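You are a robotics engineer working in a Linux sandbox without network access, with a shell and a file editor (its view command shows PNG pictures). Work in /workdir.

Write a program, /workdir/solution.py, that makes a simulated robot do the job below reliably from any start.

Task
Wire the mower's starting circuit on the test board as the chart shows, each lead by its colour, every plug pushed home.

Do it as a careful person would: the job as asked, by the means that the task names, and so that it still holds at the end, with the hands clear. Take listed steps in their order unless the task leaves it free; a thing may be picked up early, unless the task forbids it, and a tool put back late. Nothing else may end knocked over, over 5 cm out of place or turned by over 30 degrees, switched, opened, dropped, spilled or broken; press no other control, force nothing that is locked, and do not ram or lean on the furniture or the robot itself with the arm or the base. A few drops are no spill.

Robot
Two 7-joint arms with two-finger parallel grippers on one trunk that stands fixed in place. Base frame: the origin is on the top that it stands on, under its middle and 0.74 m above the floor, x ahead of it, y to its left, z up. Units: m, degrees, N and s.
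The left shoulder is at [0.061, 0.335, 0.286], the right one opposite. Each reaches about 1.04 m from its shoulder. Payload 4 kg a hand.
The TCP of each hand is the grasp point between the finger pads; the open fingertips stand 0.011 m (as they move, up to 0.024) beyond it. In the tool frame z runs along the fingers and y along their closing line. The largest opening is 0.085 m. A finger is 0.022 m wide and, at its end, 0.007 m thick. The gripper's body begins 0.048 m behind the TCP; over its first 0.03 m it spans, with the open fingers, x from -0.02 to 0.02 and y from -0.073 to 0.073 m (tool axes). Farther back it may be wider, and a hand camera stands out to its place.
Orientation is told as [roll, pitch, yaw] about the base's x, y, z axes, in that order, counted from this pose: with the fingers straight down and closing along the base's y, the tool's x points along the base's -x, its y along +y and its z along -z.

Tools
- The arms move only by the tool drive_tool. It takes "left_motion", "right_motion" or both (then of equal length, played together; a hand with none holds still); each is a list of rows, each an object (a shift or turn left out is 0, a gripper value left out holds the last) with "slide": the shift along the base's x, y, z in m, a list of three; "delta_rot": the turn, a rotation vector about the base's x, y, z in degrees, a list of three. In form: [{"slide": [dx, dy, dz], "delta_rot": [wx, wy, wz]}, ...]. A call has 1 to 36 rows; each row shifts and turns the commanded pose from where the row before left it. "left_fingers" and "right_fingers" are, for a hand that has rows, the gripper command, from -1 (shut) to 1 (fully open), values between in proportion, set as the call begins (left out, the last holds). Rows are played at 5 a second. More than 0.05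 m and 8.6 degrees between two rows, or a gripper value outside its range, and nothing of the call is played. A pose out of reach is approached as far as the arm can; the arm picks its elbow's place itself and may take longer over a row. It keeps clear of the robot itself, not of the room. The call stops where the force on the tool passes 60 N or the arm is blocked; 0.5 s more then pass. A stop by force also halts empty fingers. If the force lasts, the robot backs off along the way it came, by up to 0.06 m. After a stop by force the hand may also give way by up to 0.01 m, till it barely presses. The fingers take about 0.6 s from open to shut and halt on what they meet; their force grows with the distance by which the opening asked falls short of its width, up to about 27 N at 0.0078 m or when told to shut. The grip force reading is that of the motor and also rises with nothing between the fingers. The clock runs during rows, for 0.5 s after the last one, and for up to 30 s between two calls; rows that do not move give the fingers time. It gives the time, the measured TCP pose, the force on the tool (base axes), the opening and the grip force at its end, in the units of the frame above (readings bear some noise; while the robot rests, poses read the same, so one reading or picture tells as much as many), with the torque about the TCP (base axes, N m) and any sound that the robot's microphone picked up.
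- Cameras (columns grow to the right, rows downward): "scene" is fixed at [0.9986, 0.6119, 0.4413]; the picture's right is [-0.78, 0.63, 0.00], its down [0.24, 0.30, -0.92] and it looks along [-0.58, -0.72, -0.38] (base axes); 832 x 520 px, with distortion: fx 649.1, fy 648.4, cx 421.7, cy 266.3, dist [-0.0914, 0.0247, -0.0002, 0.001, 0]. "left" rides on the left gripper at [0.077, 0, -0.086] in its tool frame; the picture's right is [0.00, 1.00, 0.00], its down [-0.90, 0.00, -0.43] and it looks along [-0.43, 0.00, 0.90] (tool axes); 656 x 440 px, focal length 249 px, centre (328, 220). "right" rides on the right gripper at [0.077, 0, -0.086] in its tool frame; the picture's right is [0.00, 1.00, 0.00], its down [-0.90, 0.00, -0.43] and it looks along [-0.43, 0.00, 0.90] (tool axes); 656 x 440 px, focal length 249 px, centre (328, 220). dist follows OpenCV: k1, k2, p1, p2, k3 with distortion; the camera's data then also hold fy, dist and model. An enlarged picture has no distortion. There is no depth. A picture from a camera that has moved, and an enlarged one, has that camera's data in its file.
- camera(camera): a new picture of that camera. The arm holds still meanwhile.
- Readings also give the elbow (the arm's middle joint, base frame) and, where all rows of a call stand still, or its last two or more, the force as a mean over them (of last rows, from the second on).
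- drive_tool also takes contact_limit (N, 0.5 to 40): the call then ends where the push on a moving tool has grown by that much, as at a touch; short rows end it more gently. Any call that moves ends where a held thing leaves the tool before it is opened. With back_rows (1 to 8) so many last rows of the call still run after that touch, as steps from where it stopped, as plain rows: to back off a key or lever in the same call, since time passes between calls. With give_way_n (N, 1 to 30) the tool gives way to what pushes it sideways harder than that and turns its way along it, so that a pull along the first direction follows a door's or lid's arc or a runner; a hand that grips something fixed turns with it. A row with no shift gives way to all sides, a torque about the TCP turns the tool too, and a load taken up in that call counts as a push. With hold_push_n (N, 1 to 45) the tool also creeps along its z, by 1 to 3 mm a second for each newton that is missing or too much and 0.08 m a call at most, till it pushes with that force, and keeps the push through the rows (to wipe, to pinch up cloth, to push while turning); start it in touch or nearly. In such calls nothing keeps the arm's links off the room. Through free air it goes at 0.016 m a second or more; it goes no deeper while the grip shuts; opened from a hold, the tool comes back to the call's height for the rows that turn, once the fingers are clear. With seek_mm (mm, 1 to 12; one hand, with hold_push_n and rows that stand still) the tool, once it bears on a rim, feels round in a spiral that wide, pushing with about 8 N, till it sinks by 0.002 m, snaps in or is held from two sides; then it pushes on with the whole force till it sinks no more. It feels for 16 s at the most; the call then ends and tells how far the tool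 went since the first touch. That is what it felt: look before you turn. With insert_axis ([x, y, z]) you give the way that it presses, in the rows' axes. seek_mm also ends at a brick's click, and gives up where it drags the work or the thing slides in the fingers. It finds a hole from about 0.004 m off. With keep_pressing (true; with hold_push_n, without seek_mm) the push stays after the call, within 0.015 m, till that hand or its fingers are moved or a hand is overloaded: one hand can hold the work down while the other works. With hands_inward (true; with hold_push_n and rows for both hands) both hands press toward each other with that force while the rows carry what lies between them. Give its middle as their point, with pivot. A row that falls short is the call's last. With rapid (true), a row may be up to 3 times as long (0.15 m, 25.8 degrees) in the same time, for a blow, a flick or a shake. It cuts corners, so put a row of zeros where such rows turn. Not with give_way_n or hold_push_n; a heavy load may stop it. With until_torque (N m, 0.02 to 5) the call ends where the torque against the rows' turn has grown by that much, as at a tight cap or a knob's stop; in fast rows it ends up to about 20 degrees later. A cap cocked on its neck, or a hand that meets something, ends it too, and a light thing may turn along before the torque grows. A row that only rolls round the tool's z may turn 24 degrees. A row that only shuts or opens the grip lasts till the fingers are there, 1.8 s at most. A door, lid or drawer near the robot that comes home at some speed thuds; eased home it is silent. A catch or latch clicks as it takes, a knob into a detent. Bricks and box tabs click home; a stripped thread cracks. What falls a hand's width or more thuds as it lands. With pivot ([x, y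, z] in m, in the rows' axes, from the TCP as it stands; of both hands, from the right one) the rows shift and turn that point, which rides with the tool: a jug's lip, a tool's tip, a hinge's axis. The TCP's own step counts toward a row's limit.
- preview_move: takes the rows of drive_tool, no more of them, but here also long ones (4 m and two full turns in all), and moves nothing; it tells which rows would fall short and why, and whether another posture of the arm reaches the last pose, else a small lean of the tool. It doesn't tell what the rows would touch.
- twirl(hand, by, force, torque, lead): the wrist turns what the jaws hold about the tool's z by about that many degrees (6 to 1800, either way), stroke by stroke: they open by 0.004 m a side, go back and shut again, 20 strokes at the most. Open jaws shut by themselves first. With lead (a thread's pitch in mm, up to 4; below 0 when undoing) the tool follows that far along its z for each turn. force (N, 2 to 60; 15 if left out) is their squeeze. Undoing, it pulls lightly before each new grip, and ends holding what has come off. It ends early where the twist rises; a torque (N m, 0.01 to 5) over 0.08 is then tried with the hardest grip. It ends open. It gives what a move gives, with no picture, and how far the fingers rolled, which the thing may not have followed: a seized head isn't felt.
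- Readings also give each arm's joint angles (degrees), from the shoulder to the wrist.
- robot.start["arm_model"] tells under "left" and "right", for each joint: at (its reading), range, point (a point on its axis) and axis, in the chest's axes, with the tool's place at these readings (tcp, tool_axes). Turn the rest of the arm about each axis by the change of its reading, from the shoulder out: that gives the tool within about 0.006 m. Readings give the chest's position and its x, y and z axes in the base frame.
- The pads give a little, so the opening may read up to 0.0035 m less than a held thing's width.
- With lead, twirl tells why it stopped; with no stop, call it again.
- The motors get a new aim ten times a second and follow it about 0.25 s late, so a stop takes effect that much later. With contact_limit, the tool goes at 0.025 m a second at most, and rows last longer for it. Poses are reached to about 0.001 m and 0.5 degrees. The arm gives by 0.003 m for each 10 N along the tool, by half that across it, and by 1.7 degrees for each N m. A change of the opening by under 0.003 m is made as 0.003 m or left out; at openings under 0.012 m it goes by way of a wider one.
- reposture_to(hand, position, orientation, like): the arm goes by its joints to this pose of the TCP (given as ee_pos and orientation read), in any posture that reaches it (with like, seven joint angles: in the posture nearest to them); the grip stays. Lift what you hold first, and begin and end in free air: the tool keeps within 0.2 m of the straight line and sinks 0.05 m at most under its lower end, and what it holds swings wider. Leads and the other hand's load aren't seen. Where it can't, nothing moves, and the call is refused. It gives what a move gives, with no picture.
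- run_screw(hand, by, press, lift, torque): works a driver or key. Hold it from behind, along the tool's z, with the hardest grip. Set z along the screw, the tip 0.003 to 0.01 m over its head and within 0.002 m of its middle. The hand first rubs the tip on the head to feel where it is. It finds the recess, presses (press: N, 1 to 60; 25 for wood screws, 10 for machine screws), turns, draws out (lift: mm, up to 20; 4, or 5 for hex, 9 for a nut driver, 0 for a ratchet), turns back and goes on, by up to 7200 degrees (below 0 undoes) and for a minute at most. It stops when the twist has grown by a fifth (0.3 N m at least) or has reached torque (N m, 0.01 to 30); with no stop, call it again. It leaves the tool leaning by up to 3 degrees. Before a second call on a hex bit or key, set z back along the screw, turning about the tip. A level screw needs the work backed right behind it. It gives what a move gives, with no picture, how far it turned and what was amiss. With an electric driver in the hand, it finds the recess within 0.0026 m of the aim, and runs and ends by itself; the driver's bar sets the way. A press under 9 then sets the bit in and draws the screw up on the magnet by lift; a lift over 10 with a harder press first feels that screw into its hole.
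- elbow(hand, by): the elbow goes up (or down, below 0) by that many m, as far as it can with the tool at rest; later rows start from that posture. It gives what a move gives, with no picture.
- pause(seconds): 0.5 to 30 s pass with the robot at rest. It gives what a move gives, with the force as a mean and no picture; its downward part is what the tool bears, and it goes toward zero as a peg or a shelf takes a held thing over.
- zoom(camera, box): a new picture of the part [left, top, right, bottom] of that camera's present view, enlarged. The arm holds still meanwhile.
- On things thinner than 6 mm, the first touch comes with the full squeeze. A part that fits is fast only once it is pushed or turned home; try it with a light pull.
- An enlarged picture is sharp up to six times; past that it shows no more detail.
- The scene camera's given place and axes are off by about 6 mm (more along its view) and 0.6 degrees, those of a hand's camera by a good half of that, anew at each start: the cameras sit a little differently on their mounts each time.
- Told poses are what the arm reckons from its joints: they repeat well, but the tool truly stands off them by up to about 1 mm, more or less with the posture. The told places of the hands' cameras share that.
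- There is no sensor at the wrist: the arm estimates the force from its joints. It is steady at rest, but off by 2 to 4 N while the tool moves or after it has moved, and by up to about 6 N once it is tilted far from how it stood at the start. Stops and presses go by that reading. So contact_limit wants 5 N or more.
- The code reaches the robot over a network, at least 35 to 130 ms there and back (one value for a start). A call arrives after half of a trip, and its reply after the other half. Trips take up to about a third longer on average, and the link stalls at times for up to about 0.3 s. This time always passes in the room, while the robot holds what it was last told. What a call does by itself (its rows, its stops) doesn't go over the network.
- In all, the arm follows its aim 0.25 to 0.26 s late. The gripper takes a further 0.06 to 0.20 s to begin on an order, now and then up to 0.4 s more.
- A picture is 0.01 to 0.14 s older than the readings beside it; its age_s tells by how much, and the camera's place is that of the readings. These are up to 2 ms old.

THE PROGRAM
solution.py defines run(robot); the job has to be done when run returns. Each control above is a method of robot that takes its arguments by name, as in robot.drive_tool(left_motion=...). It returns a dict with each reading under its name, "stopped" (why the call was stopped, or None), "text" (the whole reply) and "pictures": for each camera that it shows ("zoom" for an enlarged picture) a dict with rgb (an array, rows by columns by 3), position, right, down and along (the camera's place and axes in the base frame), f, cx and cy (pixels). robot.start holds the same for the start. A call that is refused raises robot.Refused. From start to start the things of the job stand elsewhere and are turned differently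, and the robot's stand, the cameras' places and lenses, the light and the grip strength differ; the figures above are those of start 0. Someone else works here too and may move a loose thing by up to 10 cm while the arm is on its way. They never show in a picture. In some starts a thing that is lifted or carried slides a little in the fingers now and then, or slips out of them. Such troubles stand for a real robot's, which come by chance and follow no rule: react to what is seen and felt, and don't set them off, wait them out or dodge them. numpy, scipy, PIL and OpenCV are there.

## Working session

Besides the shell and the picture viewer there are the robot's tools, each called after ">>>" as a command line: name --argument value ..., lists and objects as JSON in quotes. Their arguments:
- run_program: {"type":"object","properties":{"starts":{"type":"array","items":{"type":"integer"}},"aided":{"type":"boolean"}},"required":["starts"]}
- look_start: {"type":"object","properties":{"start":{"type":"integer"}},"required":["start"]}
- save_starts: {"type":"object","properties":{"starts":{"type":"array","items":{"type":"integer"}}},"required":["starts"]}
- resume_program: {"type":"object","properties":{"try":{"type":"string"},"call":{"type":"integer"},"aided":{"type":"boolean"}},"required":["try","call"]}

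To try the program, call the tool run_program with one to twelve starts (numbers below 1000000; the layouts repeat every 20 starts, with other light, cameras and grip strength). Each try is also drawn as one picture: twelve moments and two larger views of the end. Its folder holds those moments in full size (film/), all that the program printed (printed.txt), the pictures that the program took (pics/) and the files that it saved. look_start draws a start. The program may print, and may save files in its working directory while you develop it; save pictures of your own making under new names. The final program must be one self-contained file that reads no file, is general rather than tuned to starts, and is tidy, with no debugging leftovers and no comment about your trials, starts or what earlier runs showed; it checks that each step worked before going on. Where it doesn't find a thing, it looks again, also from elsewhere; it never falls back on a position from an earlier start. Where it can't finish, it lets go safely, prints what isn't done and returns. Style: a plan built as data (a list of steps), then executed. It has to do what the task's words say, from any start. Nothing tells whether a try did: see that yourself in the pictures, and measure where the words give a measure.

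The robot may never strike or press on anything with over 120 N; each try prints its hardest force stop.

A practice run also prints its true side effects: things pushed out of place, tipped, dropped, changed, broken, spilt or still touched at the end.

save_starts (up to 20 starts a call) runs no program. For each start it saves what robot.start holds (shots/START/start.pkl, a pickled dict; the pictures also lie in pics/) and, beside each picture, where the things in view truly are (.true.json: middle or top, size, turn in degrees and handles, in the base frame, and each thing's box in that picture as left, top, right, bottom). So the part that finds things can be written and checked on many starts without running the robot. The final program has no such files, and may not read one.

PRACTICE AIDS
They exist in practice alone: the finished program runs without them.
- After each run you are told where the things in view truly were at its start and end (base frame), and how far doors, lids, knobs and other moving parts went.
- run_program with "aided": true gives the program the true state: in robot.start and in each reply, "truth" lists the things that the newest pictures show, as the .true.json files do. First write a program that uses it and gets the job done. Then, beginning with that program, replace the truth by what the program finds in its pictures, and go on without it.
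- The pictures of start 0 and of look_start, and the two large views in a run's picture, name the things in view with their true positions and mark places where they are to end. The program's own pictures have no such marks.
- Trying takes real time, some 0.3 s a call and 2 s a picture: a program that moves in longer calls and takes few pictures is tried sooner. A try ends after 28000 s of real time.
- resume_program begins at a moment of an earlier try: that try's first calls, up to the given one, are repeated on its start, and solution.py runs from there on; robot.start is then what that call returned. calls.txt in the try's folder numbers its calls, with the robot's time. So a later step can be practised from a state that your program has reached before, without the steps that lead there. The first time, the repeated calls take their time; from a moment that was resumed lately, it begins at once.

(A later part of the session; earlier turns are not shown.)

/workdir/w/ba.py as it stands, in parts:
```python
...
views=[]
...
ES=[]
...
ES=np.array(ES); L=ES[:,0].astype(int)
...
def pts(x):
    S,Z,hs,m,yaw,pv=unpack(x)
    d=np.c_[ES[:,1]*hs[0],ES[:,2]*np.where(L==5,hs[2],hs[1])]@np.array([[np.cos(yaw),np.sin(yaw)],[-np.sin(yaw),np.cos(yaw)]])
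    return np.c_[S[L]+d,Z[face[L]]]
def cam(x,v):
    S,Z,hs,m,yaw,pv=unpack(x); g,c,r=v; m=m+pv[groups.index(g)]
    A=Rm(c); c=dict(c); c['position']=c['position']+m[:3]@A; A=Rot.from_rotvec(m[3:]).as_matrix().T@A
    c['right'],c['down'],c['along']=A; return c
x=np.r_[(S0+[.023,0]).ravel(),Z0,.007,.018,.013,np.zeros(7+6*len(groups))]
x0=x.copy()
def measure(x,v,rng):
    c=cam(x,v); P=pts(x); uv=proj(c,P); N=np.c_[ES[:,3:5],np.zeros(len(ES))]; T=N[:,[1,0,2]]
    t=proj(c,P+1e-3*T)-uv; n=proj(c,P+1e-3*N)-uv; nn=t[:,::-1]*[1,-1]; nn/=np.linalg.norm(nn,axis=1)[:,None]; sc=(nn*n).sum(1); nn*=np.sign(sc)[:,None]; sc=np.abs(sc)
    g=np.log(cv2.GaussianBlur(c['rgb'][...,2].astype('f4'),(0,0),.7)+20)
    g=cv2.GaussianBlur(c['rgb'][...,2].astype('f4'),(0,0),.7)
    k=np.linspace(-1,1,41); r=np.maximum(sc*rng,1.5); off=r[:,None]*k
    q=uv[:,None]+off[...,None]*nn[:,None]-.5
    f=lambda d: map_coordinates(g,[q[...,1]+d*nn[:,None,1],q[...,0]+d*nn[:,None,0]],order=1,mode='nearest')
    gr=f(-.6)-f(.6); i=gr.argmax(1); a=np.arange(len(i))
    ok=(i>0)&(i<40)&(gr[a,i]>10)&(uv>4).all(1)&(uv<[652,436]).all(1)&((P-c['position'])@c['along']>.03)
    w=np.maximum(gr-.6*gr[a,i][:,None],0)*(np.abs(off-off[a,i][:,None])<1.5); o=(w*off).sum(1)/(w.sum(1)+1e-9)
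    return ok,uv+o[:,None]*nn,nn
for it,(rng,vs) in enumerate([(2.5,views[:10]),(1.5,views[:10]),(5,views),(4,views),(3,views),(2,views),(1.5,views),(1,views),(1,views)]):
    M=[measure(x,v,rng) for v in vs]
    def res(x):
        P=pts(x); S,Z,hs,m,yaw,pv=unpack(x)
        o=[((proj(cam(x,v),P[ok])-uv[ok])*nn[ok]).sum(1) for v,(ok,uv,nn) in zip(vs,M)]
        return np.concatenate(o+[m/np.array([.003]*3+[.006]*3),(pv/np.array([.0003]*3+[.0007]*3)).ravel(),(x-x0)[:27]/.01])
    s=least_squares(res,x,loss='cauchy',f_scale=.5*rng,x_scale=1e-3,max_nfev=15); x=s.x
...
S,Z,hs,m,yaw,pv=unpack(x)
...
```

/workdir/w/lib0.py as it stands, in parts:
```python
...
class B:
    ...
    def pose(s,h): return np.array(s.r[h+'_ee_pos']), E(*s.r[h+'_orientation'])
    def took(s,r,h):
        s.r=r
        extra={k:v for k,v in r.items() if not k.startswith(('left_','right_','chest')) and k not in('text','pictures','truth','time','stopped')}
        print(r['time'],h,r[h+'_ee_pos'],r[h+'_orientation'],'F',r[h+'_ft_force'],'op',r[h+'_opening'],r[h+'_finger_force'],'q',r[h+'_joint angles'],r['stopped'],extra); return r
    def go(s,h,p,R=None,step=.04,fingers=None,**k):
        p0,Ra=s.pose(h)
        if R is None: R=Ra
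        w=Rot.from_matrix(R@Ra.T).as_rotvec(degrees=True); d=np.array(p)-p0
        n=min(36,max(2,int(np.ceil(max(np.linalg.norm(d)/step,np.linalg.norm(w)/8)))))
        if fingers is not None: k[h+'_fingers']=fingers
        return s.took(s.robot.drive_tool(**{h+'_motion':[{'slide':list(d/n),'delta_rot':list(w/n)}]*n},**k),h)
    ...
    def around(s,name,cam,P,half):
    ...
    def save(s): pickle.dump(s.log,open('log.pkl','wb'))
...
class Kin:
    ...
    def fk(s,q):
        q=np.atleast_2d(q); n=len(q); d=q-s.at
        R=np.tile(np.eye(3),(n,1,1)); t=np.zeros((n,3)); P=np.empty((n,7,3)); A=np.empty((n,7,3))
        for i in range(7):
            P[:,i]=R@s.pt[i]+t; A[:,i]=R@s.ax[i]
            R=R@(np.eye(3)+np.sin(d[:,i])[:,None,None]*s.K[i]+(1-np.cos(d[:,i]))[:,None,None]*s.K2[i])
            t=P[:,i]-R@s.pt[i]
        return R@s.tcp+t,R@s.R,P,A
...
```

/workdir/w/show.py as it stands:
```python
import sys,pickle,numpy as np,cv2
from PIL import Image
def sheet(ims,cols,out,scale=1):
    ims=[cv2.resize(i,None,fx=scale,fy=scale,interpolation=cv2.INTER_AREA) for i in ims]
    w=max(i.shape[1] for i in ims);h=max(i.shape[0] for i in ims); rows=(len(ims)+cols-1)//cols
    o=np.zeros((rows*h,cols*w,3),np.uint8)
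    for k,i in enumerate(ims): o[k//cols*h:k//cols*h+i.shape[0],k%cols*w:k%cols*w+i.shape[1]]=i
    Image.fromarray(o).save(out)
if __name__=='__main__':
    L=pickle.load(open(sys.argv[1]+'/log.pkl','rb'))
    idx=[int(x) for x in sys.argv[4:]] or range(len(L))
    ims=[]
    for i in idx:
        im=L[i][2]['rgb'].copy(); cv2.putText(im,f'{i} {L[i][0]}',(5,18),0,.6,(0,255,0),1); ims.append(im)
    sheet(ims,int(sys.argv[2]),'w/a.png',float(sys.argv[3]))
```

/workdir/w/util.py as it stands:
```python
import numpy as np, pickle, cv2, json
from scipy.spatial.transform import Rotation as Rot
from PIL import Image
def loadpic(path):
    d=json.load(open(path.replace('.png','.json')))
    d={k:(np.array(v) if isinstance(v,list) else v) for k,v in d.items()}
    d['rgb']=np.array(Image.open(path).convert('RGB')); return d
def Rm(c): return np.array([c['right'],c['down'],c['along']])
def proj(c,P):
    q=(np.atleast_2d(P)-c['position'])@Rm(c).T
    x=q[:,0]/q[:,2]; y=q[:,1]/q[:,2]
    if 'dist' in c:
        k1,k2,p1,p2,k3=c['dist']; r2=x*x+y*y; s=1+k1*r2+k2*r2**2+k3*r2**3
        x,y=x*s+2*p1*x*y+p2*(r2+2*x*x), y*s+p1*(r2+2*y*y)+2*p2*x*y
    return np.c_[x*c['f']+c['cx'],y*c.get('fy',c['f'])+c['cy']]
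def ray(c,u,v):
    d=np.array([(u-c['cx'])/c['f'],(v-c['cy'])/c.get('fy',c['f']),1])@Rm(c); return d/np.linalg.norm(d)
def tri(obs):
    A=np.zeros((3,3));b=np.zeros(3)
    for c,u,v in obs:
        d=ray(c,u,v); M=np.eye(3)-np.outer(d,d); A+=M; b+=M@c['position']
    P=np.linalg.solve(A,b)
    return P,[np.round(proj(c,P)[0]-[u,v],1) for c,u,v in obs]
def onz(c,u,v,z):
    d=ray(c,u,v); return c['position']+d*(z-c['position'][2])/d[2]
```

View /workdir/w/a.png

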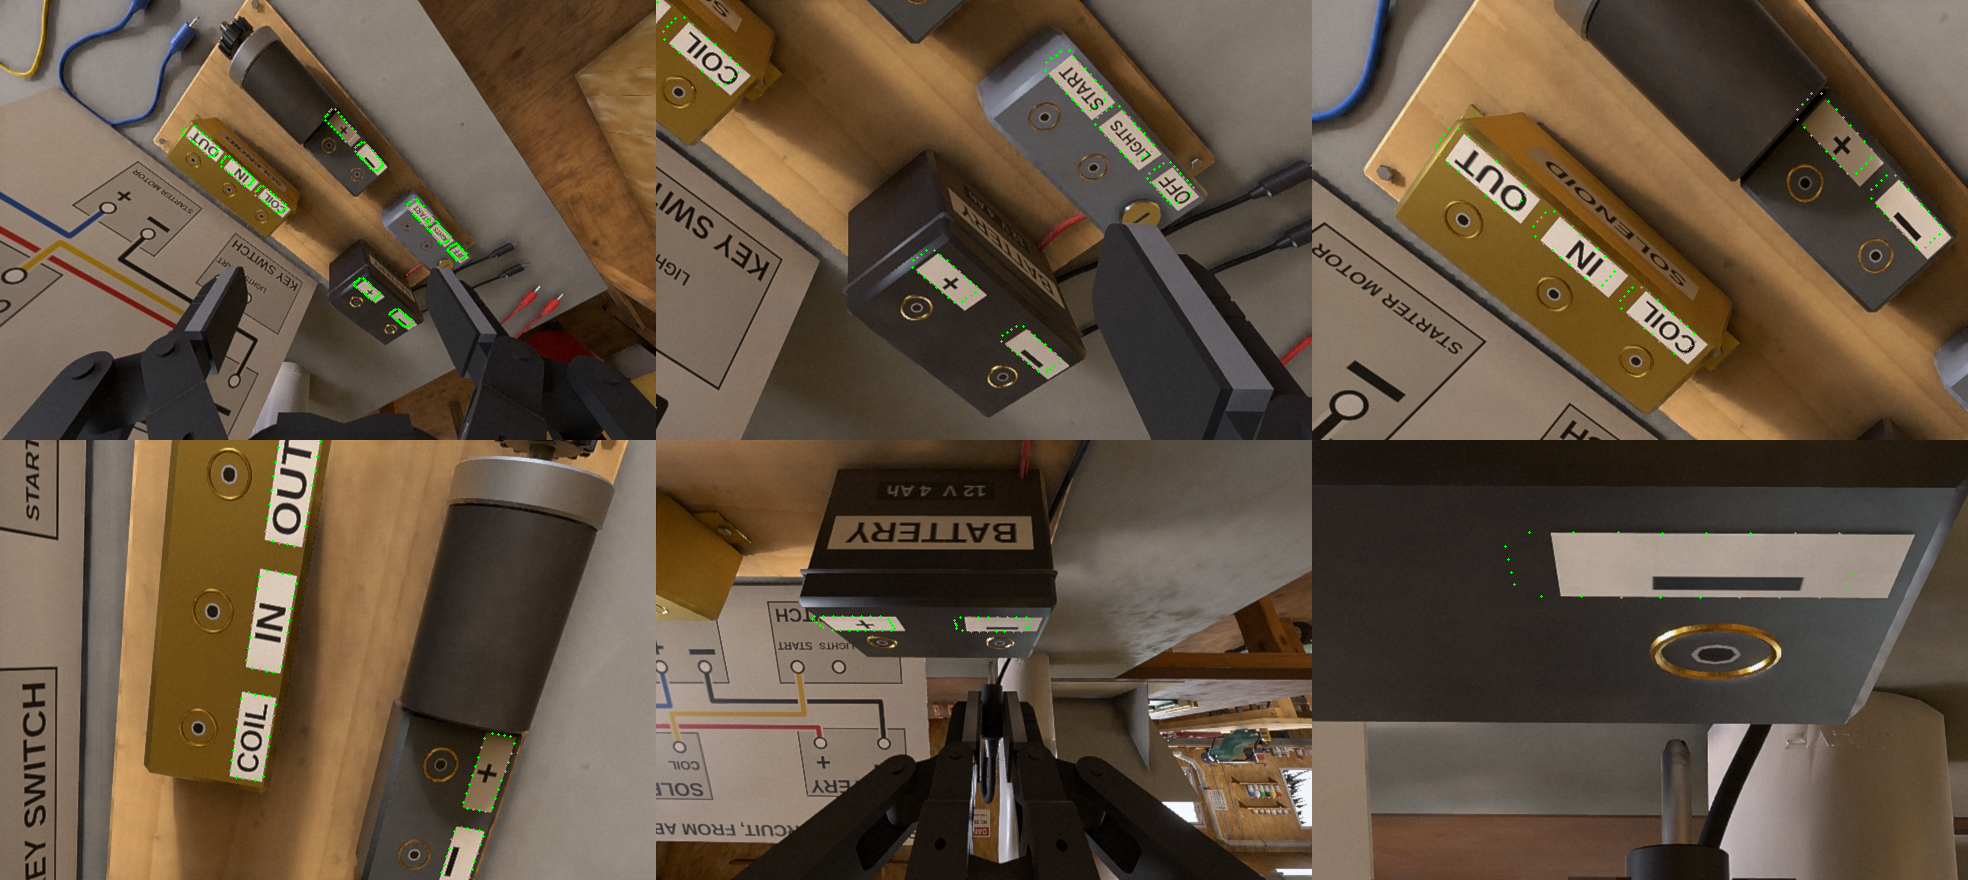

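```bash
cd /workdir; python3 - <<'EOF'
s=open('w/ba.py').read()
s=s.replace("def measure(x,v,rng):\n    c=cam(x,v); P=pts(x);","""def coarse(c,P):
    g=cv2.GaussianBlur(c['rgb'][...,2].astype('f4'),(0,0),1); N=np.c_[ES[:,3:5],np.zeros(len(ES))]
    best=(-1e9,0)
    for dx in np.arange(-8,8.1,.8):
        for dy in np.arange(-8,8.1,.8):
            d=np.array([dx,dy,0])*1e-3; a=proj(c,P+d-N*.001)-.5; b=proj(c,P+d+N*.001)-.5
            sc=np.clip(map_coordinates(g,a.T[::-1],order=1,mode='nearest')-map_coordinates(g,b.T[::-1],order=1,mode='nearest'),-40,40).sum()
            if sc>best[0]: best=(sc,d)
    return best[1]
def measure(x,v,rng):
    c=cam(x,v); P=pts(x)
    if rng>=2: P=P+coarse(c,P)
    rng=min(rng,1.5);""").replace("[(2.5,views[:10]),(1.5,views[:10]),(5,views),(4,views),(3,views),(2,views),(1.5,views),(1,views),(1,views)]","[(2,views[:10]),(4,views),(2,views),(1.5,views),(1,views),(1,views)]").replace("(pv/np.array([.0003]*3+[.0007]*3)).ravel()","(pv/np.array([.001]*3+[.002]*3)).ravel()").replace("m/np.array([.003]*3+[.006]*3)","m/np.array([.008]*3+[.02]*3)")
open('w/ba.py','w').write(s)
EOF
python3 w/ba.py
```

```text
0 1904 0.12823659046177988 [ 0.0012 -0.0013  0.0017 -0.002  -0.0054 -0.0059]
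1 4602 0.17922553673366598 [-0.0022 -0.0014  0.0021 -0.0011 -0.0061 -0.0062]
2 4901 0.14993569884177757 [-0.0031 -0.0009  0.0018  0.0007 -0.0055 -0.0062]
3 4899 0.14442403645622906 [-0.0036 -0.0014  0.0035  0.0015 -0.0055 -0.0064]
4 4886 0.13715978488242322 [-0.0036 -0.0014  0.0034  0.0016 -0.0055 -0.0064]
5 4867 0.1360780593094402 [-0.0036 -0.0014  0.0034  0.0015 -0.0055 -0.0064]
[0.0988 0.0729 0.053  0.0531] [0.0072 0.0181 0.0131] -0.12844220451443225
[[ 0.      0.0001  0.0002  0.     -0.0009  0.0001]
 [-0.     -0.0002  0.0002  0.0001  0.     -0.0001]
 [-0.      0.0002  0.0001 -0.0001  0.0002  0.0001]
 [-0.0001 -0.0001 -0.0002  0.0001 -0.     -0.0002]
 [ 0.0001 -0.0003  0.0002 -0.0005  0.0001  0.0001]
 [-0.     -0.0001  0.0001 -0.0004  0.0001 -0.    ]
 [-0.0004 -0.0001 -0.0001  0.0006  0.      0.0002]
 [-0.0001  0.0002 -0.      0.0002  0.      0.0003]
 [ 0.      0.0001 -0.0001 -0.      0.     -0.0005]
 [ 0.0002  0.     -0.0001  0.0002 -0.0002 -0.0002]
 [ 0.0002 -0.     -0.0001  0.     -0.0001  0.0001]
 [-0.0001  0.0001 -0.     -0.0029  0.0003  0.    ]]
[ 0.3841 -0.2696] [[ 0.      0.    ]
 [ 0.      0.068 ]
 [-0.0049  0.2231]
 [-0.0049  0.2691]
 [-0.0049  0.315 ]
 [ 0.1055 -0.003 ]
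 [ 0.1052  0.039 ]
 [ 0.1052  0.081 ]
 [ 0.1052  0.1761]
 [ 0.1051  0.2221]]
```

```bash
cd /workdir; cat > w/wire.py <<'EOF'
import sys; sys.path.insert(0,'w')
from util import *
from show import sheet
np.set_printoptions(precision=4,suppress=True,linewidth=200)
x,cams,(S,Z,hs,m,yaw,pv)=pickle.load(open('w/ba.pkl','rb'))
Rr=np.array([[np.cos(yaw),np.sin(yaw),0],[-np.sin(yaw),np.cos(yaw),0],[0,0,1]])
O=np.r_[S[0],0]-np.array([-.06+.023,-.16,0])@Rr
print(O)
W=lambda p: np.atleast_2d(p)@Rr+O
boxes=[(-.1,.1,-.2,.2,0,.012),(-.087,-.017,-.182,-.07,.012,.098),(-.085,-.033,.04,.178,.012,.072),(.022,.078,-.183,-.057,.012,.052),(.022,.078,-.006,.082,.012,.052),(.02,.08,.082,.182,.012,.075),(.03,.07,.182,.205,.025,.062)]
socks=[(-.06,-.16,.098),(-.06,-.092,.098),(-.065,.063,.072),(-.065,.109,.072),(-.065,.155,.072),(.045,-.121,.052),(.045,-.079,.052),(.045,.016,.052),(.045,.062,.052)]
def draw(c,s=1.5):
    im=cv2.resize(c['rgb'],None,fx=s,fy=s,interpolation=cv2.INTER_CUBIC)
    for b in boxes:
        P=np.array([[b[i],b[2+j],b[4+k]] for i in(0,1) for j in(0,1) for k in(0,1)]); uv=proj(c,W(P))*s-.5
        for i in range(8):
            for k in(1,2,4):
                if not i&k: cv2.line(im,tuple((uv[i]*16).astype(int)),tuple((uv[i|k]*16).astype(int)),(0,255,0),1,cv2.LINE_AA,4)
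    for u in proj(c,W(np.array(socks)))*s-.5: cv2.circle(im,tuple((u*16).astype(int)),24,(255,0,255),-1,cv2.LINE_AA,4)
    return im
if __name__=='__main__': sheet([draw(cams[i]) for i in(10,14,20,21,23,27)],2,'w/a.png')
EOF
python3 w/wire.py
```

```text
[ 0.4215 -0.1096  0.    ]
```

View /workdir/w/a.png

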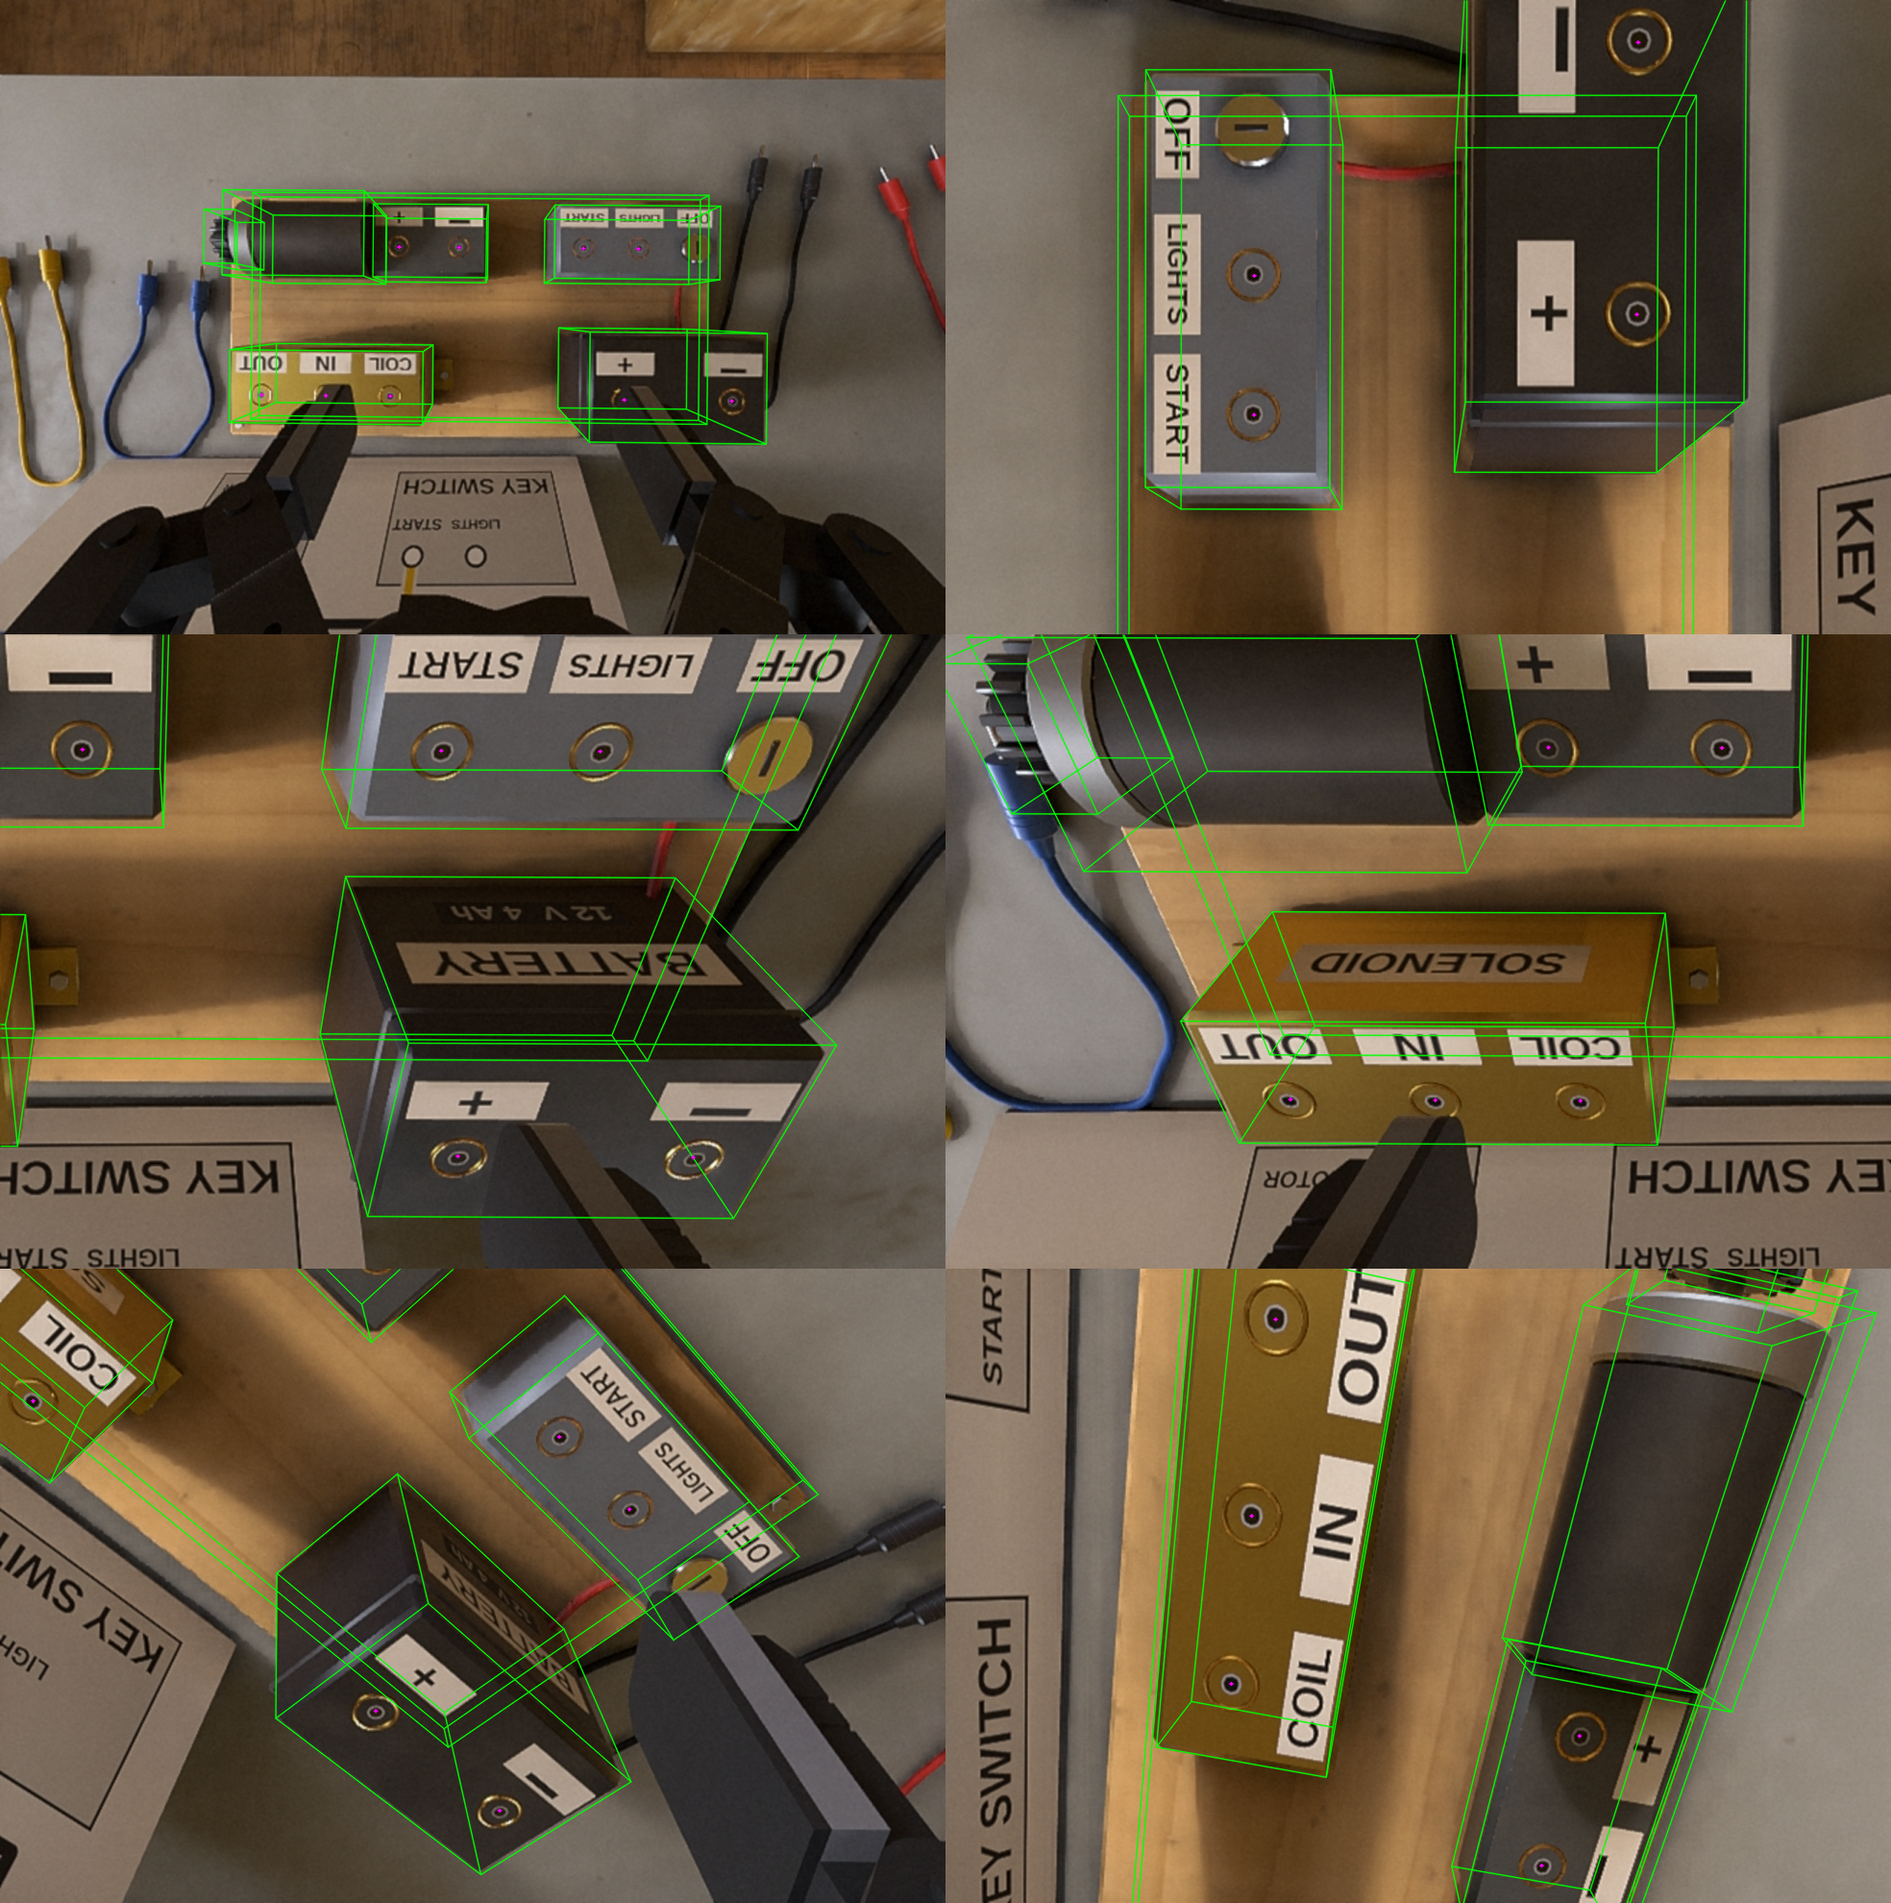

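```bash
cd /workdir; sed -i "s/if not k.startswith(('left_','right_','chest')) and/if not k.startswith(('left_','right_','chest','left joints','right joints','stopped')) and/" w/lib0.py; cat w/lib0.py > solution.py; cat >> solution.py <<'EOF'
def plugs(r): return [(t['centre'],t['yaw'],t['tilt']) for t in r['truth'] if 'black plug' in t['name']]
def run(robot):
    b=B(robot); h='right'
    b.r=robot.pause(seconds=.5)
    try:
        T,R=b.pose(h); T=T+[.0008,-.0055,0]; S=np.array([.3611,-.2695,.098])
        for dy in(.003,.002,.001):
            b.go(h,T+[0,dy,-.008],R,step=.002)
            b.go(h,T+[0,dy,-.02],R,step=.001,contact_limit=5)
            print(dy,plugs(b.around('d',h,S,60)))
            b.go(h,T+[0,dy,-.008],R,step=.002)
        b.go(h,T+[0,0,-.008],R,step=.002)
        for k in range(12):
            r=b.go(h,T+[0,0,-.012-.002*k],R,step=.001)
            if r[h+'_ft_force'][2]>30: break
        print(plugs(b.around('d',h,S,60)))
        b.around('hovers','scene',S+[0,0,.02],70)
        p=b.pose(h)[0]
        for k in range(3): b.go(h,p+[0,0,.002*(k+1)],R,step=.001)
        print(plugs(b.around('d',h,S,60)))
    finally: b.save()
EOF
```

```text
(no output)
```

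>>> resume_program --try "runs/005_start0" --call 35 --aided true

```text
start 0: the program crashed; ended at 60 s after 3 calls; force stops 0; side effects: tb black lead a is still touched; picture: runs/006_start0/film.png
truly, at the start (base frame, m): red lead middle [0.424, -0.547, 0.001]; red plug middle [0.546, -0.518, 0.006], turned 115.0 degrees; red plug middle [0.526, -0.475, 0.006], turned 115.0 degrees; blue lead middle [0.338, 0.18, 0.003]; blue plug middle [0.432, 0.141, 0.006], turned 84.0 degrees; blue plug middle [0.437, 0.189, 0.006], turned 84.0 degrees; black lead middle [0.418, -0.359, 0.003]; black plug middle [0.535, -0.403, 0.006], turned 81.0 degrees; black plug middle [0.543, -0.355, 0.006], turned 81.0 degrees; yellow lead middle [0.338, 0.284, 0.003]; yellow plug middle [0.458, 0.276, 0.006], turned 98.0 degrees; yellow plug middle [0.452, 0.324, 0.006], turned 98.0 degrees; wiring chart middle [0.189, 0.011, 0.133], turned 91.0 degrees
truly, at the end (base frame, m): red lead middle [0.424, -0.547, 0.001]; red plug middle [0.546, -0.518, 0.006], turned 115.0 degrees; red plug middle [0.526, -0.475, 0.006], turned 115.0 degrees; blue lead middle [0.338, 0.18, 0.003]; blue plug middle [0.432, 0.141, 0.006], turned 84.0 degrees; blue plug middle [0.437, 0.189, 0.006], turned 84.0 degrees; black lead middle [0.341, -0.288, 0.064]; black plug middle [0.362, -0.267, 0.123], turned 96.0 degrees; black plug middle [0.496, -0.325, 0.006], turned -113.0 degrees; yellow lead middle [0.338, 0.284, 0.003]; yellow plug middle [0.458, 0.276, 0.006], turned 98.0 degrees; yellow plug middle [0.452, 0.324, 0.006], turned 98.0 degrees; rusty rewind spring middle [0.532, 0.49, 0.006], turned 90.0 degrees; yellow scrap tray middle [0.342, 0.46, 0.014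], turned 90.0 degrees; wiring chart middle [0.189, 0.011, 0.133], turned 91.0 degrees
57.7 right [0.3822, -0.2668, 0.1444] [0.1, -45.0, 179.9] F [2.1, -1.0, 2.6] op 0.0119 26.5 q [1.0, 47.9, -9.7, 83.9, -0.2, 93.1, -10.5] None {}
60.1 right [0.3822, -0.2668, 0.1404] [0.0, -45.0, 179.9] F [0.9, -0.5, 2.6] op 0.0119 26.2 q [1.0, 48.3, -9.7, 84.0, -0.2, 92.6, -10.4] stopped in row 9 (right hand): the force on the tool changed by as much as was asked; the commanded pose now lies on the row's line, as far along as the tool got {}
Traceback (most recent call last):
  File "solution.py", line 89, in run
    print(dy,plugs(b.around('d',h,S,60)))
                   ~~~~~~~~^^^^^^^^^^^^
  File "solution.py", line 33, in around
    c=s.robot.start['pictures'][cam]
      ~~~~~~~~~~~~~~~~~~~~~~~~~^^^^^
KeyError: 'right'
```

```bash
cd /workdir; python3 - <<'EOF'
s=open('solution.py').read()
s=s.replace("    b.r=robot.pause(seconds=.5)\n","""    b.r=robot.pause(seconds=.5)
    import os; print(os.getcwd(),os.listdir('.'),os.path.exists('/workdir/shots/0/start.pkl'))
    z=np.zeros((440,656,3)); robot.start['pictures']={'right':dict(f=248.8,cx=328,cy=220,rgb=z),'scene':dict(f=649.1,cx=421.7,cy=266.3,rgb=np.zeros((520,832,3)),position=np.array([0.9986, 0.6119, 0.4413]),right=[-0.78, 0.6258, 0.0],down=[0.2393, 0.2982, -0.924],along=[-0.5783, -0.7207, -0.3824])}
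""")
open('solution.py','w').write(s)
EOF
```

```text
(no output)
```

>>> resume_program --try "runs/005_start0" --call 35 --aided true

```text
start 0: the program ran to its end; ended at 92 s after 31 calls; force stops 0; side effects: tb black lead a is still touched; picture: runs/007_start0/film.png
truly, at the start (base frame, m): red lead middle [0.424, -0.547, 0.001]; red plug middle [0.546, -0.518, 0.006], turned 115.0 degrees; red plug middle [0.526, -0.475, 0.006], turned 115.0 degrees; blue lead middle [0.338, 0.18, 0.003]; blue plug middle [0.432, 0.141, 0.006], turned 84.0 degrees; blue plug middle [0.437, 0.189, 0.006], turned 84.0 degrees; black lead middle [0.418, -0.359, 0.003]; black plug middle [0.535, -0.403, 0.006], turned 81.0 degrees; black plug middle [0.543, -0.355, 0.006], turned 81.0 degrees; yellow lead middle [0.338, 0.284, 0.003]; yellow plug middle [0.458, 0.276, 0.006], turned 98.0 degrees; yellow plug middle [0.452, 0.324, 0.006], turned 98.0 degrees; wiring chart middle [0.189, 0.011, 0.133], turned 91.0 degrees
truly, at the end (base frame, m): red lead middle [0.424, -0.547, 0.001]; red plug middle [0.546, -0.518, 0.006], turned 115.0 degrees; red plug middle [0.526, -0.475, 0.006], turned 115.0 degrees; blue lead middle [0.338, 0.18, 0.003]; blue plug middle [0.432, 0.141, 0.006], turned 84.0 degrees; blue plug middle [0.437, 0.189, 0.006], turned 84.0 degrees; black lead middle [0.34, -0.29, 0.059]; black plug middle [0.361, -0.269, 0.109], turned 99.0 degrees; black plug middle [0.496, -0.325, 0.006], turned -126.0 degrees; yellow lead middle [0.338, 0.284, 0.003]; yellow plug middle [0.458, 0.276, 0.006], turned 98.0 degrees; yellow plug middle [0.452, 0.324, 0.006], turned 98.0 degrees; rusty rewind spring middle [0.532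, 0.49, 0.006], turned 90.0 degrees; yellow scrap tray middle [0.342, 0.46, 0.014], turned 90.0 degrees; wiring chart middle [0.189, 0.011, 0.133], turned 91.0 degrees; rope reel middle [0.412, 0.61, 0.014], turned 90.0 degrees
97.0, 1), ([0.496, -0.325, 0.006], -116.0, 88)]
70.7 right [0.3826, -0.2687, 0.1448] [0.2, -45.1, 179.8] F [3.0, -2.5, 0.8] op 0.0119 27.2 q [0.9, 47.9, -9.5, 83.8, -0.1, 93.2, -10.3] None {}
71.7 right [0.3826, -0.2704, 0.1436] [-0.3, -44.8, -179.8] F [2.7, -1.5, 1.4] op 0.0119 26.4 q [0.6, 47.8, -9.6, 84.2, -0.1, 92.8, -9.9] None {}
73.1 right [0.3817, -0.2699, 0.1402] [0.2, -45.1, 179.8] F [1.5, -1.0, 0.8] op 0.0119 27.5 q [0.9, 48.2, -9.4, 84.2, 0.0, 92.6, -10.2] None {}
74.4 right [0.3817, -0.2694, 0.1381] [0.1, -45.1, 179.7] F [1.1, -0.5, 1.9] op 0.0119 26.4 q [0.9, 48.4, -9.4, 84.2, -0.1, 92.4, -10.2] None {}
75.6 right [0.3817, -0.2693, 0.1375] [0.3, -45.1, 179.7] F [0.3, 0.3, 4.2] op 0.0119 26.5 q [0.9, 48.6, -9.4, 84.2, -0.1, 92.3, -10.3] None {}
77.0 right [0.382, -0.2696, 0.1337] [-0.2, -44.6, -179.6] F [0.2, 1.4, 5.1] op 0.0119 26.8 q [0.8, 48.5, -9.5, 84.7, 0.1, 91.4, -9.8] None {}
78.0 right [0.3822, -0.2695, 0.1329] [-0.1, -45.1, -179.8] F [1.4, 2.2, 5.7] op 0.0119 27.2 q [0.9, 49.0, -9.4, 84.2, 0.1, 91.8, -9.9] None {}
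79.2 right [0.3823, -0.2698, 0.1319] [0.0, -45.3, 179.5] F [2.1, 3.0, 8.6] op 0.0119 27.1 q [0.7, 49.2, -9.3, 84.1, -0.2, 91.9, -10.1] None {}
80.7 right [0.3821, -0.2696, 0.1304] [0.2, -45.0, -179.9] F [-1.2, 2.5, 14.6] op 0.0119 26.5 q [1.0, 49.1, -9.4, 84.4, 0.2, 91.4, -10.0] None {}
82.3 right [0.3823, -0.2702, 0.1262] [0.0, -45.2, -179.9] F [-1.0, 4.7, 13.0] op 0.0119 26.8 q [0.9, 49.7, -9.3, 84.3, 0.2, 91.1, -9.9] None {'heard': 'snap'}
83.5 right [0.3822, -0.2701, 0.1262] [0.4, -45.0, 179.7] F [0.0, 3.0, 17.9] op 0.0119 26.9 q [1.1, 49.5, -9.2, 84.5, 0.2, 90.9, -10.1] None {}
85.1 right [0.3824, -0.2697, 0.1248] [-0.1, -45.3, 179.9] F [0.3, 3.6, 24.9] op 0.0116 26.7 q [0.8, 49.9, -9.3, 84.3, 0.0, 91.0, -9.9] None {}
86.7 right [0.3823, -0.27, 0.1227] [-0.1, -45.3, 179.9] F [1.6, 4.6, 30.2] op 0.0116 27.0 q [0.8, 50.0, -9.2, 84.4, 0.0, 90.7, -9.8] None {}
[([0.361, -0.27, 0.109], 100.0, 1), ([0.496, -0.325, 0.006], -126.0, 88)]
88.2 right [0.3821, -0.2699, 0.1228] [0.0, -44.7, -179.9] F [0.0, 6.0, 26.0] op 0.0116 26.7 q [1.0, 49.6, -9.3, 84.9, 0.2, 90.2, -9.8] None {}
89.7 right [0.382, -0.2699, 0.1228] [0.2, -44.5, 179.9] F [0.4, 6.2, 16.5] op 0.0116 27.1 q [1.0, 49.5, -9.2, 85.0, 0.2, 90.0, -10.0] None {}
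91.5 right [0.382, -0.2699, 0.1229] [0.3, -44.4, 179.5] F [1.1, 6.8, 1.7] op 0.0116 26.8 q [1.0, 49.3, -9.1, 85.2, 0.1, 89.9, -10.1] None {}
[([0.361, -0.269, 0.109], 99.0, 1), ([0.496, -0.325, 0.006], -126.0, 88)]
```

```bash
cd /workdir; head -14 runs/007_start0/printed.txt | cut -c1-150; python3 w/show.py runs/007_start0 3 .6
```

```text
/workdir/runs/007_start0 ['.link', 'solution.py', 'printed.txt', 'pics'] True
57.7 right [0.3819, -0.2662, 0.1441] [0.1, -45.0, 179.9] F [2.1, -0.7, 2.7] op 0.0119 26.5 q [1.0, 47.9, -9.7, 84.0, -0.3, 93.1, -10.5] None {}
59.9 right [0.3824, -0.2672, 0.1404] [0.0, -45.0, 179.9] F [2.0, -0.6, 2.2] op 0.0119 26.2 q [1.0, 48.3, -9.6, 84.0, -0.2, 92.7, -10.4] stopped in row
0.003 [([0.362, -0.267, 0.123], 96.0, 2), ([0.496, -0.325, 0.006], -114.0, 88)]
61.1 right [0.3817, -0.2669, 0.144] [0.0, -45.0, 179.9] F [0.9, -1.8, 1.6] op 0.0119 26.8 q [1.0, 47.9, -9.7, 84.0, -0.2, 93.0, -10.5] None {}
62.1 right [0.3819, -0.2681, 0.1438] [0.1, -45.1, 179.9] F [1.4, -1.0, 0.6] op 0.0119 26.9 q [0.9, 47.9, -9.6, 84.0, -0.2, 93.0, -10.3] None {}
64.2 right [0.3816, -0.2683, 0.1395] [0.0, -45.0, 179.9] F [2.1, -0.9, 0.2] op 0.0119 26.7 q [0.9, 48.3, -9.6, 84.2, -0.1, 92.4, -10.3] stopped in row
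0.002 [([0.361, -0.268, 0.122], 97.0, 2), ([0.496, -0.325, 0.006], -114.0, 88)]
65.5 right [0.3824, -0.2676, 0.1448] [0.0, -44.9, -179.7] F [3.1, 0.0, -1.5] op 0.0119 27.0 q [1.0, 47.8, -9.7, 83.9, 0.0, 93.1, -10.2] None {}
66.5 right [0.3816, -0.2686, 0.1447] [0.0, -44.9, 179.9] F [2.1, -1.4, -0.6] op 0.0119 26.9 q [0.8, 47.7, -9.6, 84.2, -0.1, 92.9, -10.3] None {}
69.1 right [0.3813, -0.2693, 0.1372] [0.3, -45.2, 179.8] F [1.6, -1.2, 2.7] op 0.0119 26.7 q [0.9, 48.5, -9.5, 84.3, 0.0, 92.2, -10.3] stopped in row 
0.001 [([0.361, -0.269, 0.12], 97.0, 1), ([0.496, -0.325, 0.006], -116.0, 88)]
70.7 right [0.3826, -0.2687, 0.1448] [0.2, -45.1, 179.8] F [3.0, -2.5, 0.8] op 0.0119 27.2 q [0.9, 47.9, -9.5, 83.8, -0.1, 93.2, -10.3] None {}
71.7 right [0.3826, -0.2704, 0.1436] [-0.3, -44.8, -179.8] F [2.7, -1.5, 1.4] op 0.0119 26.4 q [0.6, 47.8, -9.6, 84.2, -0.1, 92.8, -9.9] None {}
```

View /workdir/w/a.png

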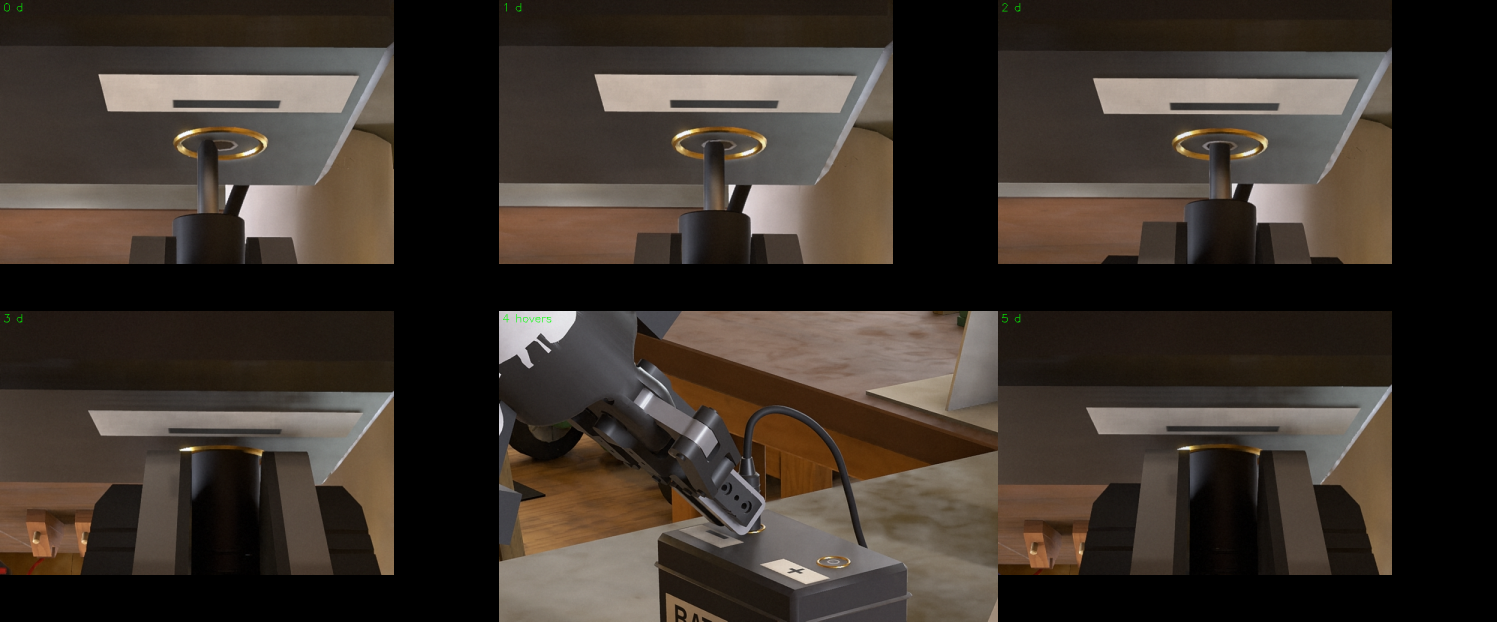

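```bash
cd /workdir; cat > w/iktest.py <<'EOF'
exec(open('w/lib0.py').read())
import re
from scipy.optimize import least_squares
st=pickle.load(open('shots/0/start.pkl','rb')); k=Kin(st,'right')
Q=[]
for f in('004','005'):
    qs=[np.array(eval(re.search(r' q (\[.*?\])',l).group(1))) for l in open(f'runs/{f}_start0/printed.txt') if ' right [' in l]
    Q+=[(a,b) for a,b in zip(qs,qs[1:]) if np.abs(a-b).max()>15]
qs=[np.array(eval(l.split(':')[1])) for l in open('runs/002_start0/printed.txt') if l.startswith('right_joint')]
Q+=[(a,b) for a,b in zip(qs,qs[1:]) if np.abs(a-b).max()>15]
def sim(a,b,w,g):
    pa,Ra=[x[0] for x in k.fk(np.radians(a))[:2]]; pb,Rb=[x[0] for x in k.fk(np.radians(b))[:2]]
    wv=Rot.from_matrix(Rb@Ra.T).as_rotvec(); n=int(max(np.linalg.norm(pb-pa)/.04,np.linalg.norm(wv)/.14))*2+2; q=np.radians(a)
    for i in range(n):
        t=(i+1)/n; p=pa+t*(pb-pa); R=Rot.from_rotvec(wv*t).as_matrix()@Ra
        for it in range(2):
            pp,RR,P,A=[x[0] for x in k.fk(q)]
            e=np.r_[p-pp,.3*Rot.from_matrix(R@RR.T).as_rotvec()]; J=np.c_[np.cross(A,pp-P),.3*A].T
            Ji=(J*w).T@np.linalg.inv((J*w)@J.T+1e-5*np.eye(6))
            q=np.clip(q+Ji@e+(np.eye(7)-Ji@J)@(-g*(q-(k.lo+k.hi)/2)),k.lo,k.hi)
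    return np.degrees(q)
for a,b in Q: print(a,b,(sim(a,b,np.ones(7),0)-b).round())
s=least_squares(lambda x:np.concatenate([sim(a,b,np.exp(np.r_[0,x[:6]]),x[6])-b for a,b in Q]),np.zeros(7),loss='soft_l1',max_nfev=12,x_scale=[1]*6+[.01])
print(np.exp(s.x[:6]),s.x[6]); print(s.fun.reshape(-1,7).round())
EOF
time python3 w/iktest.py; python3 - <<'EOF'
import sys; sys.path.insert(0,'/workdir/w')
from util import *
from show import sheet
exec(open('/workdir/w/lib0.py').read())
# gripper outline, rectified on the tool's x-z plane, from scene zooms
def side(c,T,R,ax,s=3000):
    a=np.arange(-.12,.12,1/s); z=np.arange(-.2,.04,1/s); Zz,A=np.meshgrid(z,a,indexing='ij')
    P=T+A.ravel()[:,None]*R[:,ax]+Zz.ravel()[:,None]*R[:,2]; uv=proj(c,P)-.5
    im=cv2.remap(c['rgb'],uv[:,0].reshape(A.shape).astype('f4'),uv[:,1].reshape(A.shape).astype('f4'),cv2.INTER_CUBIC)
    im=(255*(im/255)**.6).astype('u1')
    for v in range(-12,12,2): i=int((v/100+.12)*s); cv2.line(im,(i,0),(i,999),(0,255,255),1); cv2.putText(im,str(v),(i+2,12),0,.45,(0,255,0),1)
    for v in range(-20,4,2): i=int((v/100+.2)*s); cv2.line(im,(0,i),(999,i),(0,255,255),1); cv2.putText(im,str(v),(0,i-2),0,.45,(0,255,0),1)
    return im
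L=pickle.load(open('/workdir/runs/002_start0/log.pkl','rb'))
r=L[1][2]; print(r['right_ee_pos'])
EOF
```

```text
[ 4.2 21.   0.6 91.3 -0.3 67.9 -3.5] [ 60.1   6.6  11.8 124.1  30.4  35.9 -71.2] [-18.   0. -20.  -1.   4.   1.  -4.]
[ 60.1   6.6  11.8 124.1  30.4  35.9 -71.2] [  61.5   34.9   24.1   82.3    5.5   81.7 -131.2] [ 0.  0.  1.  0. -0. -0.  0.]
[  61.5   34.9   24.1   82.3    5.5   81.7 -131.2] [ 31.   17.2   8.6  95.9  -2.8  67.  -81.4] [ 6.  0.  8.  0. -2.  0.  3.]
[ 31.   17.2   8.6  95.9  -2.8  67.  -81.4] [ 22.2  32.6  -5.3  81.1  -1.4  75.2 -26.3] [ 0. -0.  0.  0. -0.  0.  0.]
[ 22.2  32.6  -5.3  81.1  -1.4  75.2 -26.3] [ 23.1  24.9 -15.8  85.7   7.1  70.7   4.8] [-0.  0. -0. -0.  0.  0. -0.]
[ 23.1  24.9 -15.8  85.7   7.1  70.7   4.8] [ 17.6  23.  -29.5  90.7  11.6  69.5  51. ] [-0.  0. -0. -0.  0.  0. -0.]
[ 3.6 32.6  0.7 82.1 -0.4 65.6 -3. ] [ 3.5 46.   0.5 92.7 -0.6 41.3 -2.8] [ 0. -0.  0.  0. -0.  0.  0.]
[ 3.5 45.2  0.5 92.5 -0.5 42.2 -2.8] [ 27.2  40.5  20.5 135.   -7.4 -35.6 -17.7] [-1. -0. -2. -0. -2. -0.  2.]
[ 26.2  44.1  19.1 135.2  -7.8 -39.4 -18.5] [  0.4  42.6  12.6 145.    7.7 -52.5 -10.6] [ 6.  1.  8.  0.  5. -1. -7.]
[ -0.6  51.4  10.7 144.4   5.2 -60.4  -9.8] [ -3.2  23.8   7.3 142.6   5.5 -31.5  -5.9] [ 4.  0.  5.  0.  3. -0. -4.]
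[ -3.2  23.8   7.3 142.6   5.5 -31.5  -5.9] [-9.5 24.4 -9.5 96.7  4.7 59.3 -1.6] [-1.  0. -1. -0.  1.  0. -1.]
[-9.5 24.4 -9.5 96.7  4.7 59.3 -1.6] [  1.1  44.7 -10.2  82.2  -0.8  98.1 -11.1] [-0.  0. -0. -0.  0. -0. -0.]
[  10.3   37.6   50.9   78.1  -29.    77.7 -139.3] [  39.5   42.7   47.9   86.3  -28.1   85.5 -166.7] [ 0.  0.  0.  0. -0.  0.  0.]
[  51.5   49.1   53.8   77.4  -38.3   92.8 -176. ] [  62.4   69.9   89.3   65.4  -70.2  117.7 -175.6] [ -4. -12. -25.  -0.  18. -14.   1.]
[  62.4   69.9   89.3   65.4  -70.2  117.7 -175.6] [  43.2   60.2   68.4   52.1  -52.5  117.7 -175.4] [ 1.  3.  8. -0. -6. -1.  3.]
[  43.2   60.2   68.4   52.1  -52.5  117.7 -175.4] [  76.3   44.8   86.5   90.4  -44.6   87.1 -168.8] [ 0.  0.  1.  0. -0.  0.  0.]
[  76.3   44.8   86.5   90.4  -44.6   87.1 -168.8] [  23.2   66.3   65.7   72.   -46.3   91.8 -141.1] [-0. -0. -0. -0.  0. -0. -0.]
[7081.3993    0.2823    0.2239    0.1866    0.2417    0.3142] 0.0018170556775123246
[[ -1.   0.  -1.  -0.   0.   0.  -0.]
 [  0.   0.   0.   0.  -0.  -0.   0.]
 [ -1.  -0.  -1.  -0.   0.  -0.  -0.]
 [ -1.   0.  -1.  -0.   1.  -0.  -0.]
 [  2.  -0.   3.   0.  -1.  -0.   1.]
 [  1.  -0.   1.   0.  -0.  -0.   0.]
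 [ -0.   0.  -0.  -0.   0.  -0.  -0.]
 [ -0.  -0.  -0.  -0.  -0.  -0.   0.]
 [  0.   0.   1.   0.   0.  -0.  -1.]
 [  3.   0.   3.   0.   2.  -0.  -3.]
 [ -0.   0.  -0.  -0.   0.   0.  -0.]
 [  0.  -0.   1.   0.  -0.   0.   0.]
 [  2.   2.   4.   0.  -2.   1.   2.]
 [ -4. -12. -27.  -0.  19. -15.   1.]
 [  1.   2.   7.  -0.  -5.  -1.   2.]
 [  0.   0.   0.   0.  -0.   0.   0.]
 [ -0.  -0.  -1.  -0.   1.  -0.  -0.]]
[0.554, -0.4869, 0.2367]
real	0m8.154s
user	0m8.148s
sys	0m0.050s
```

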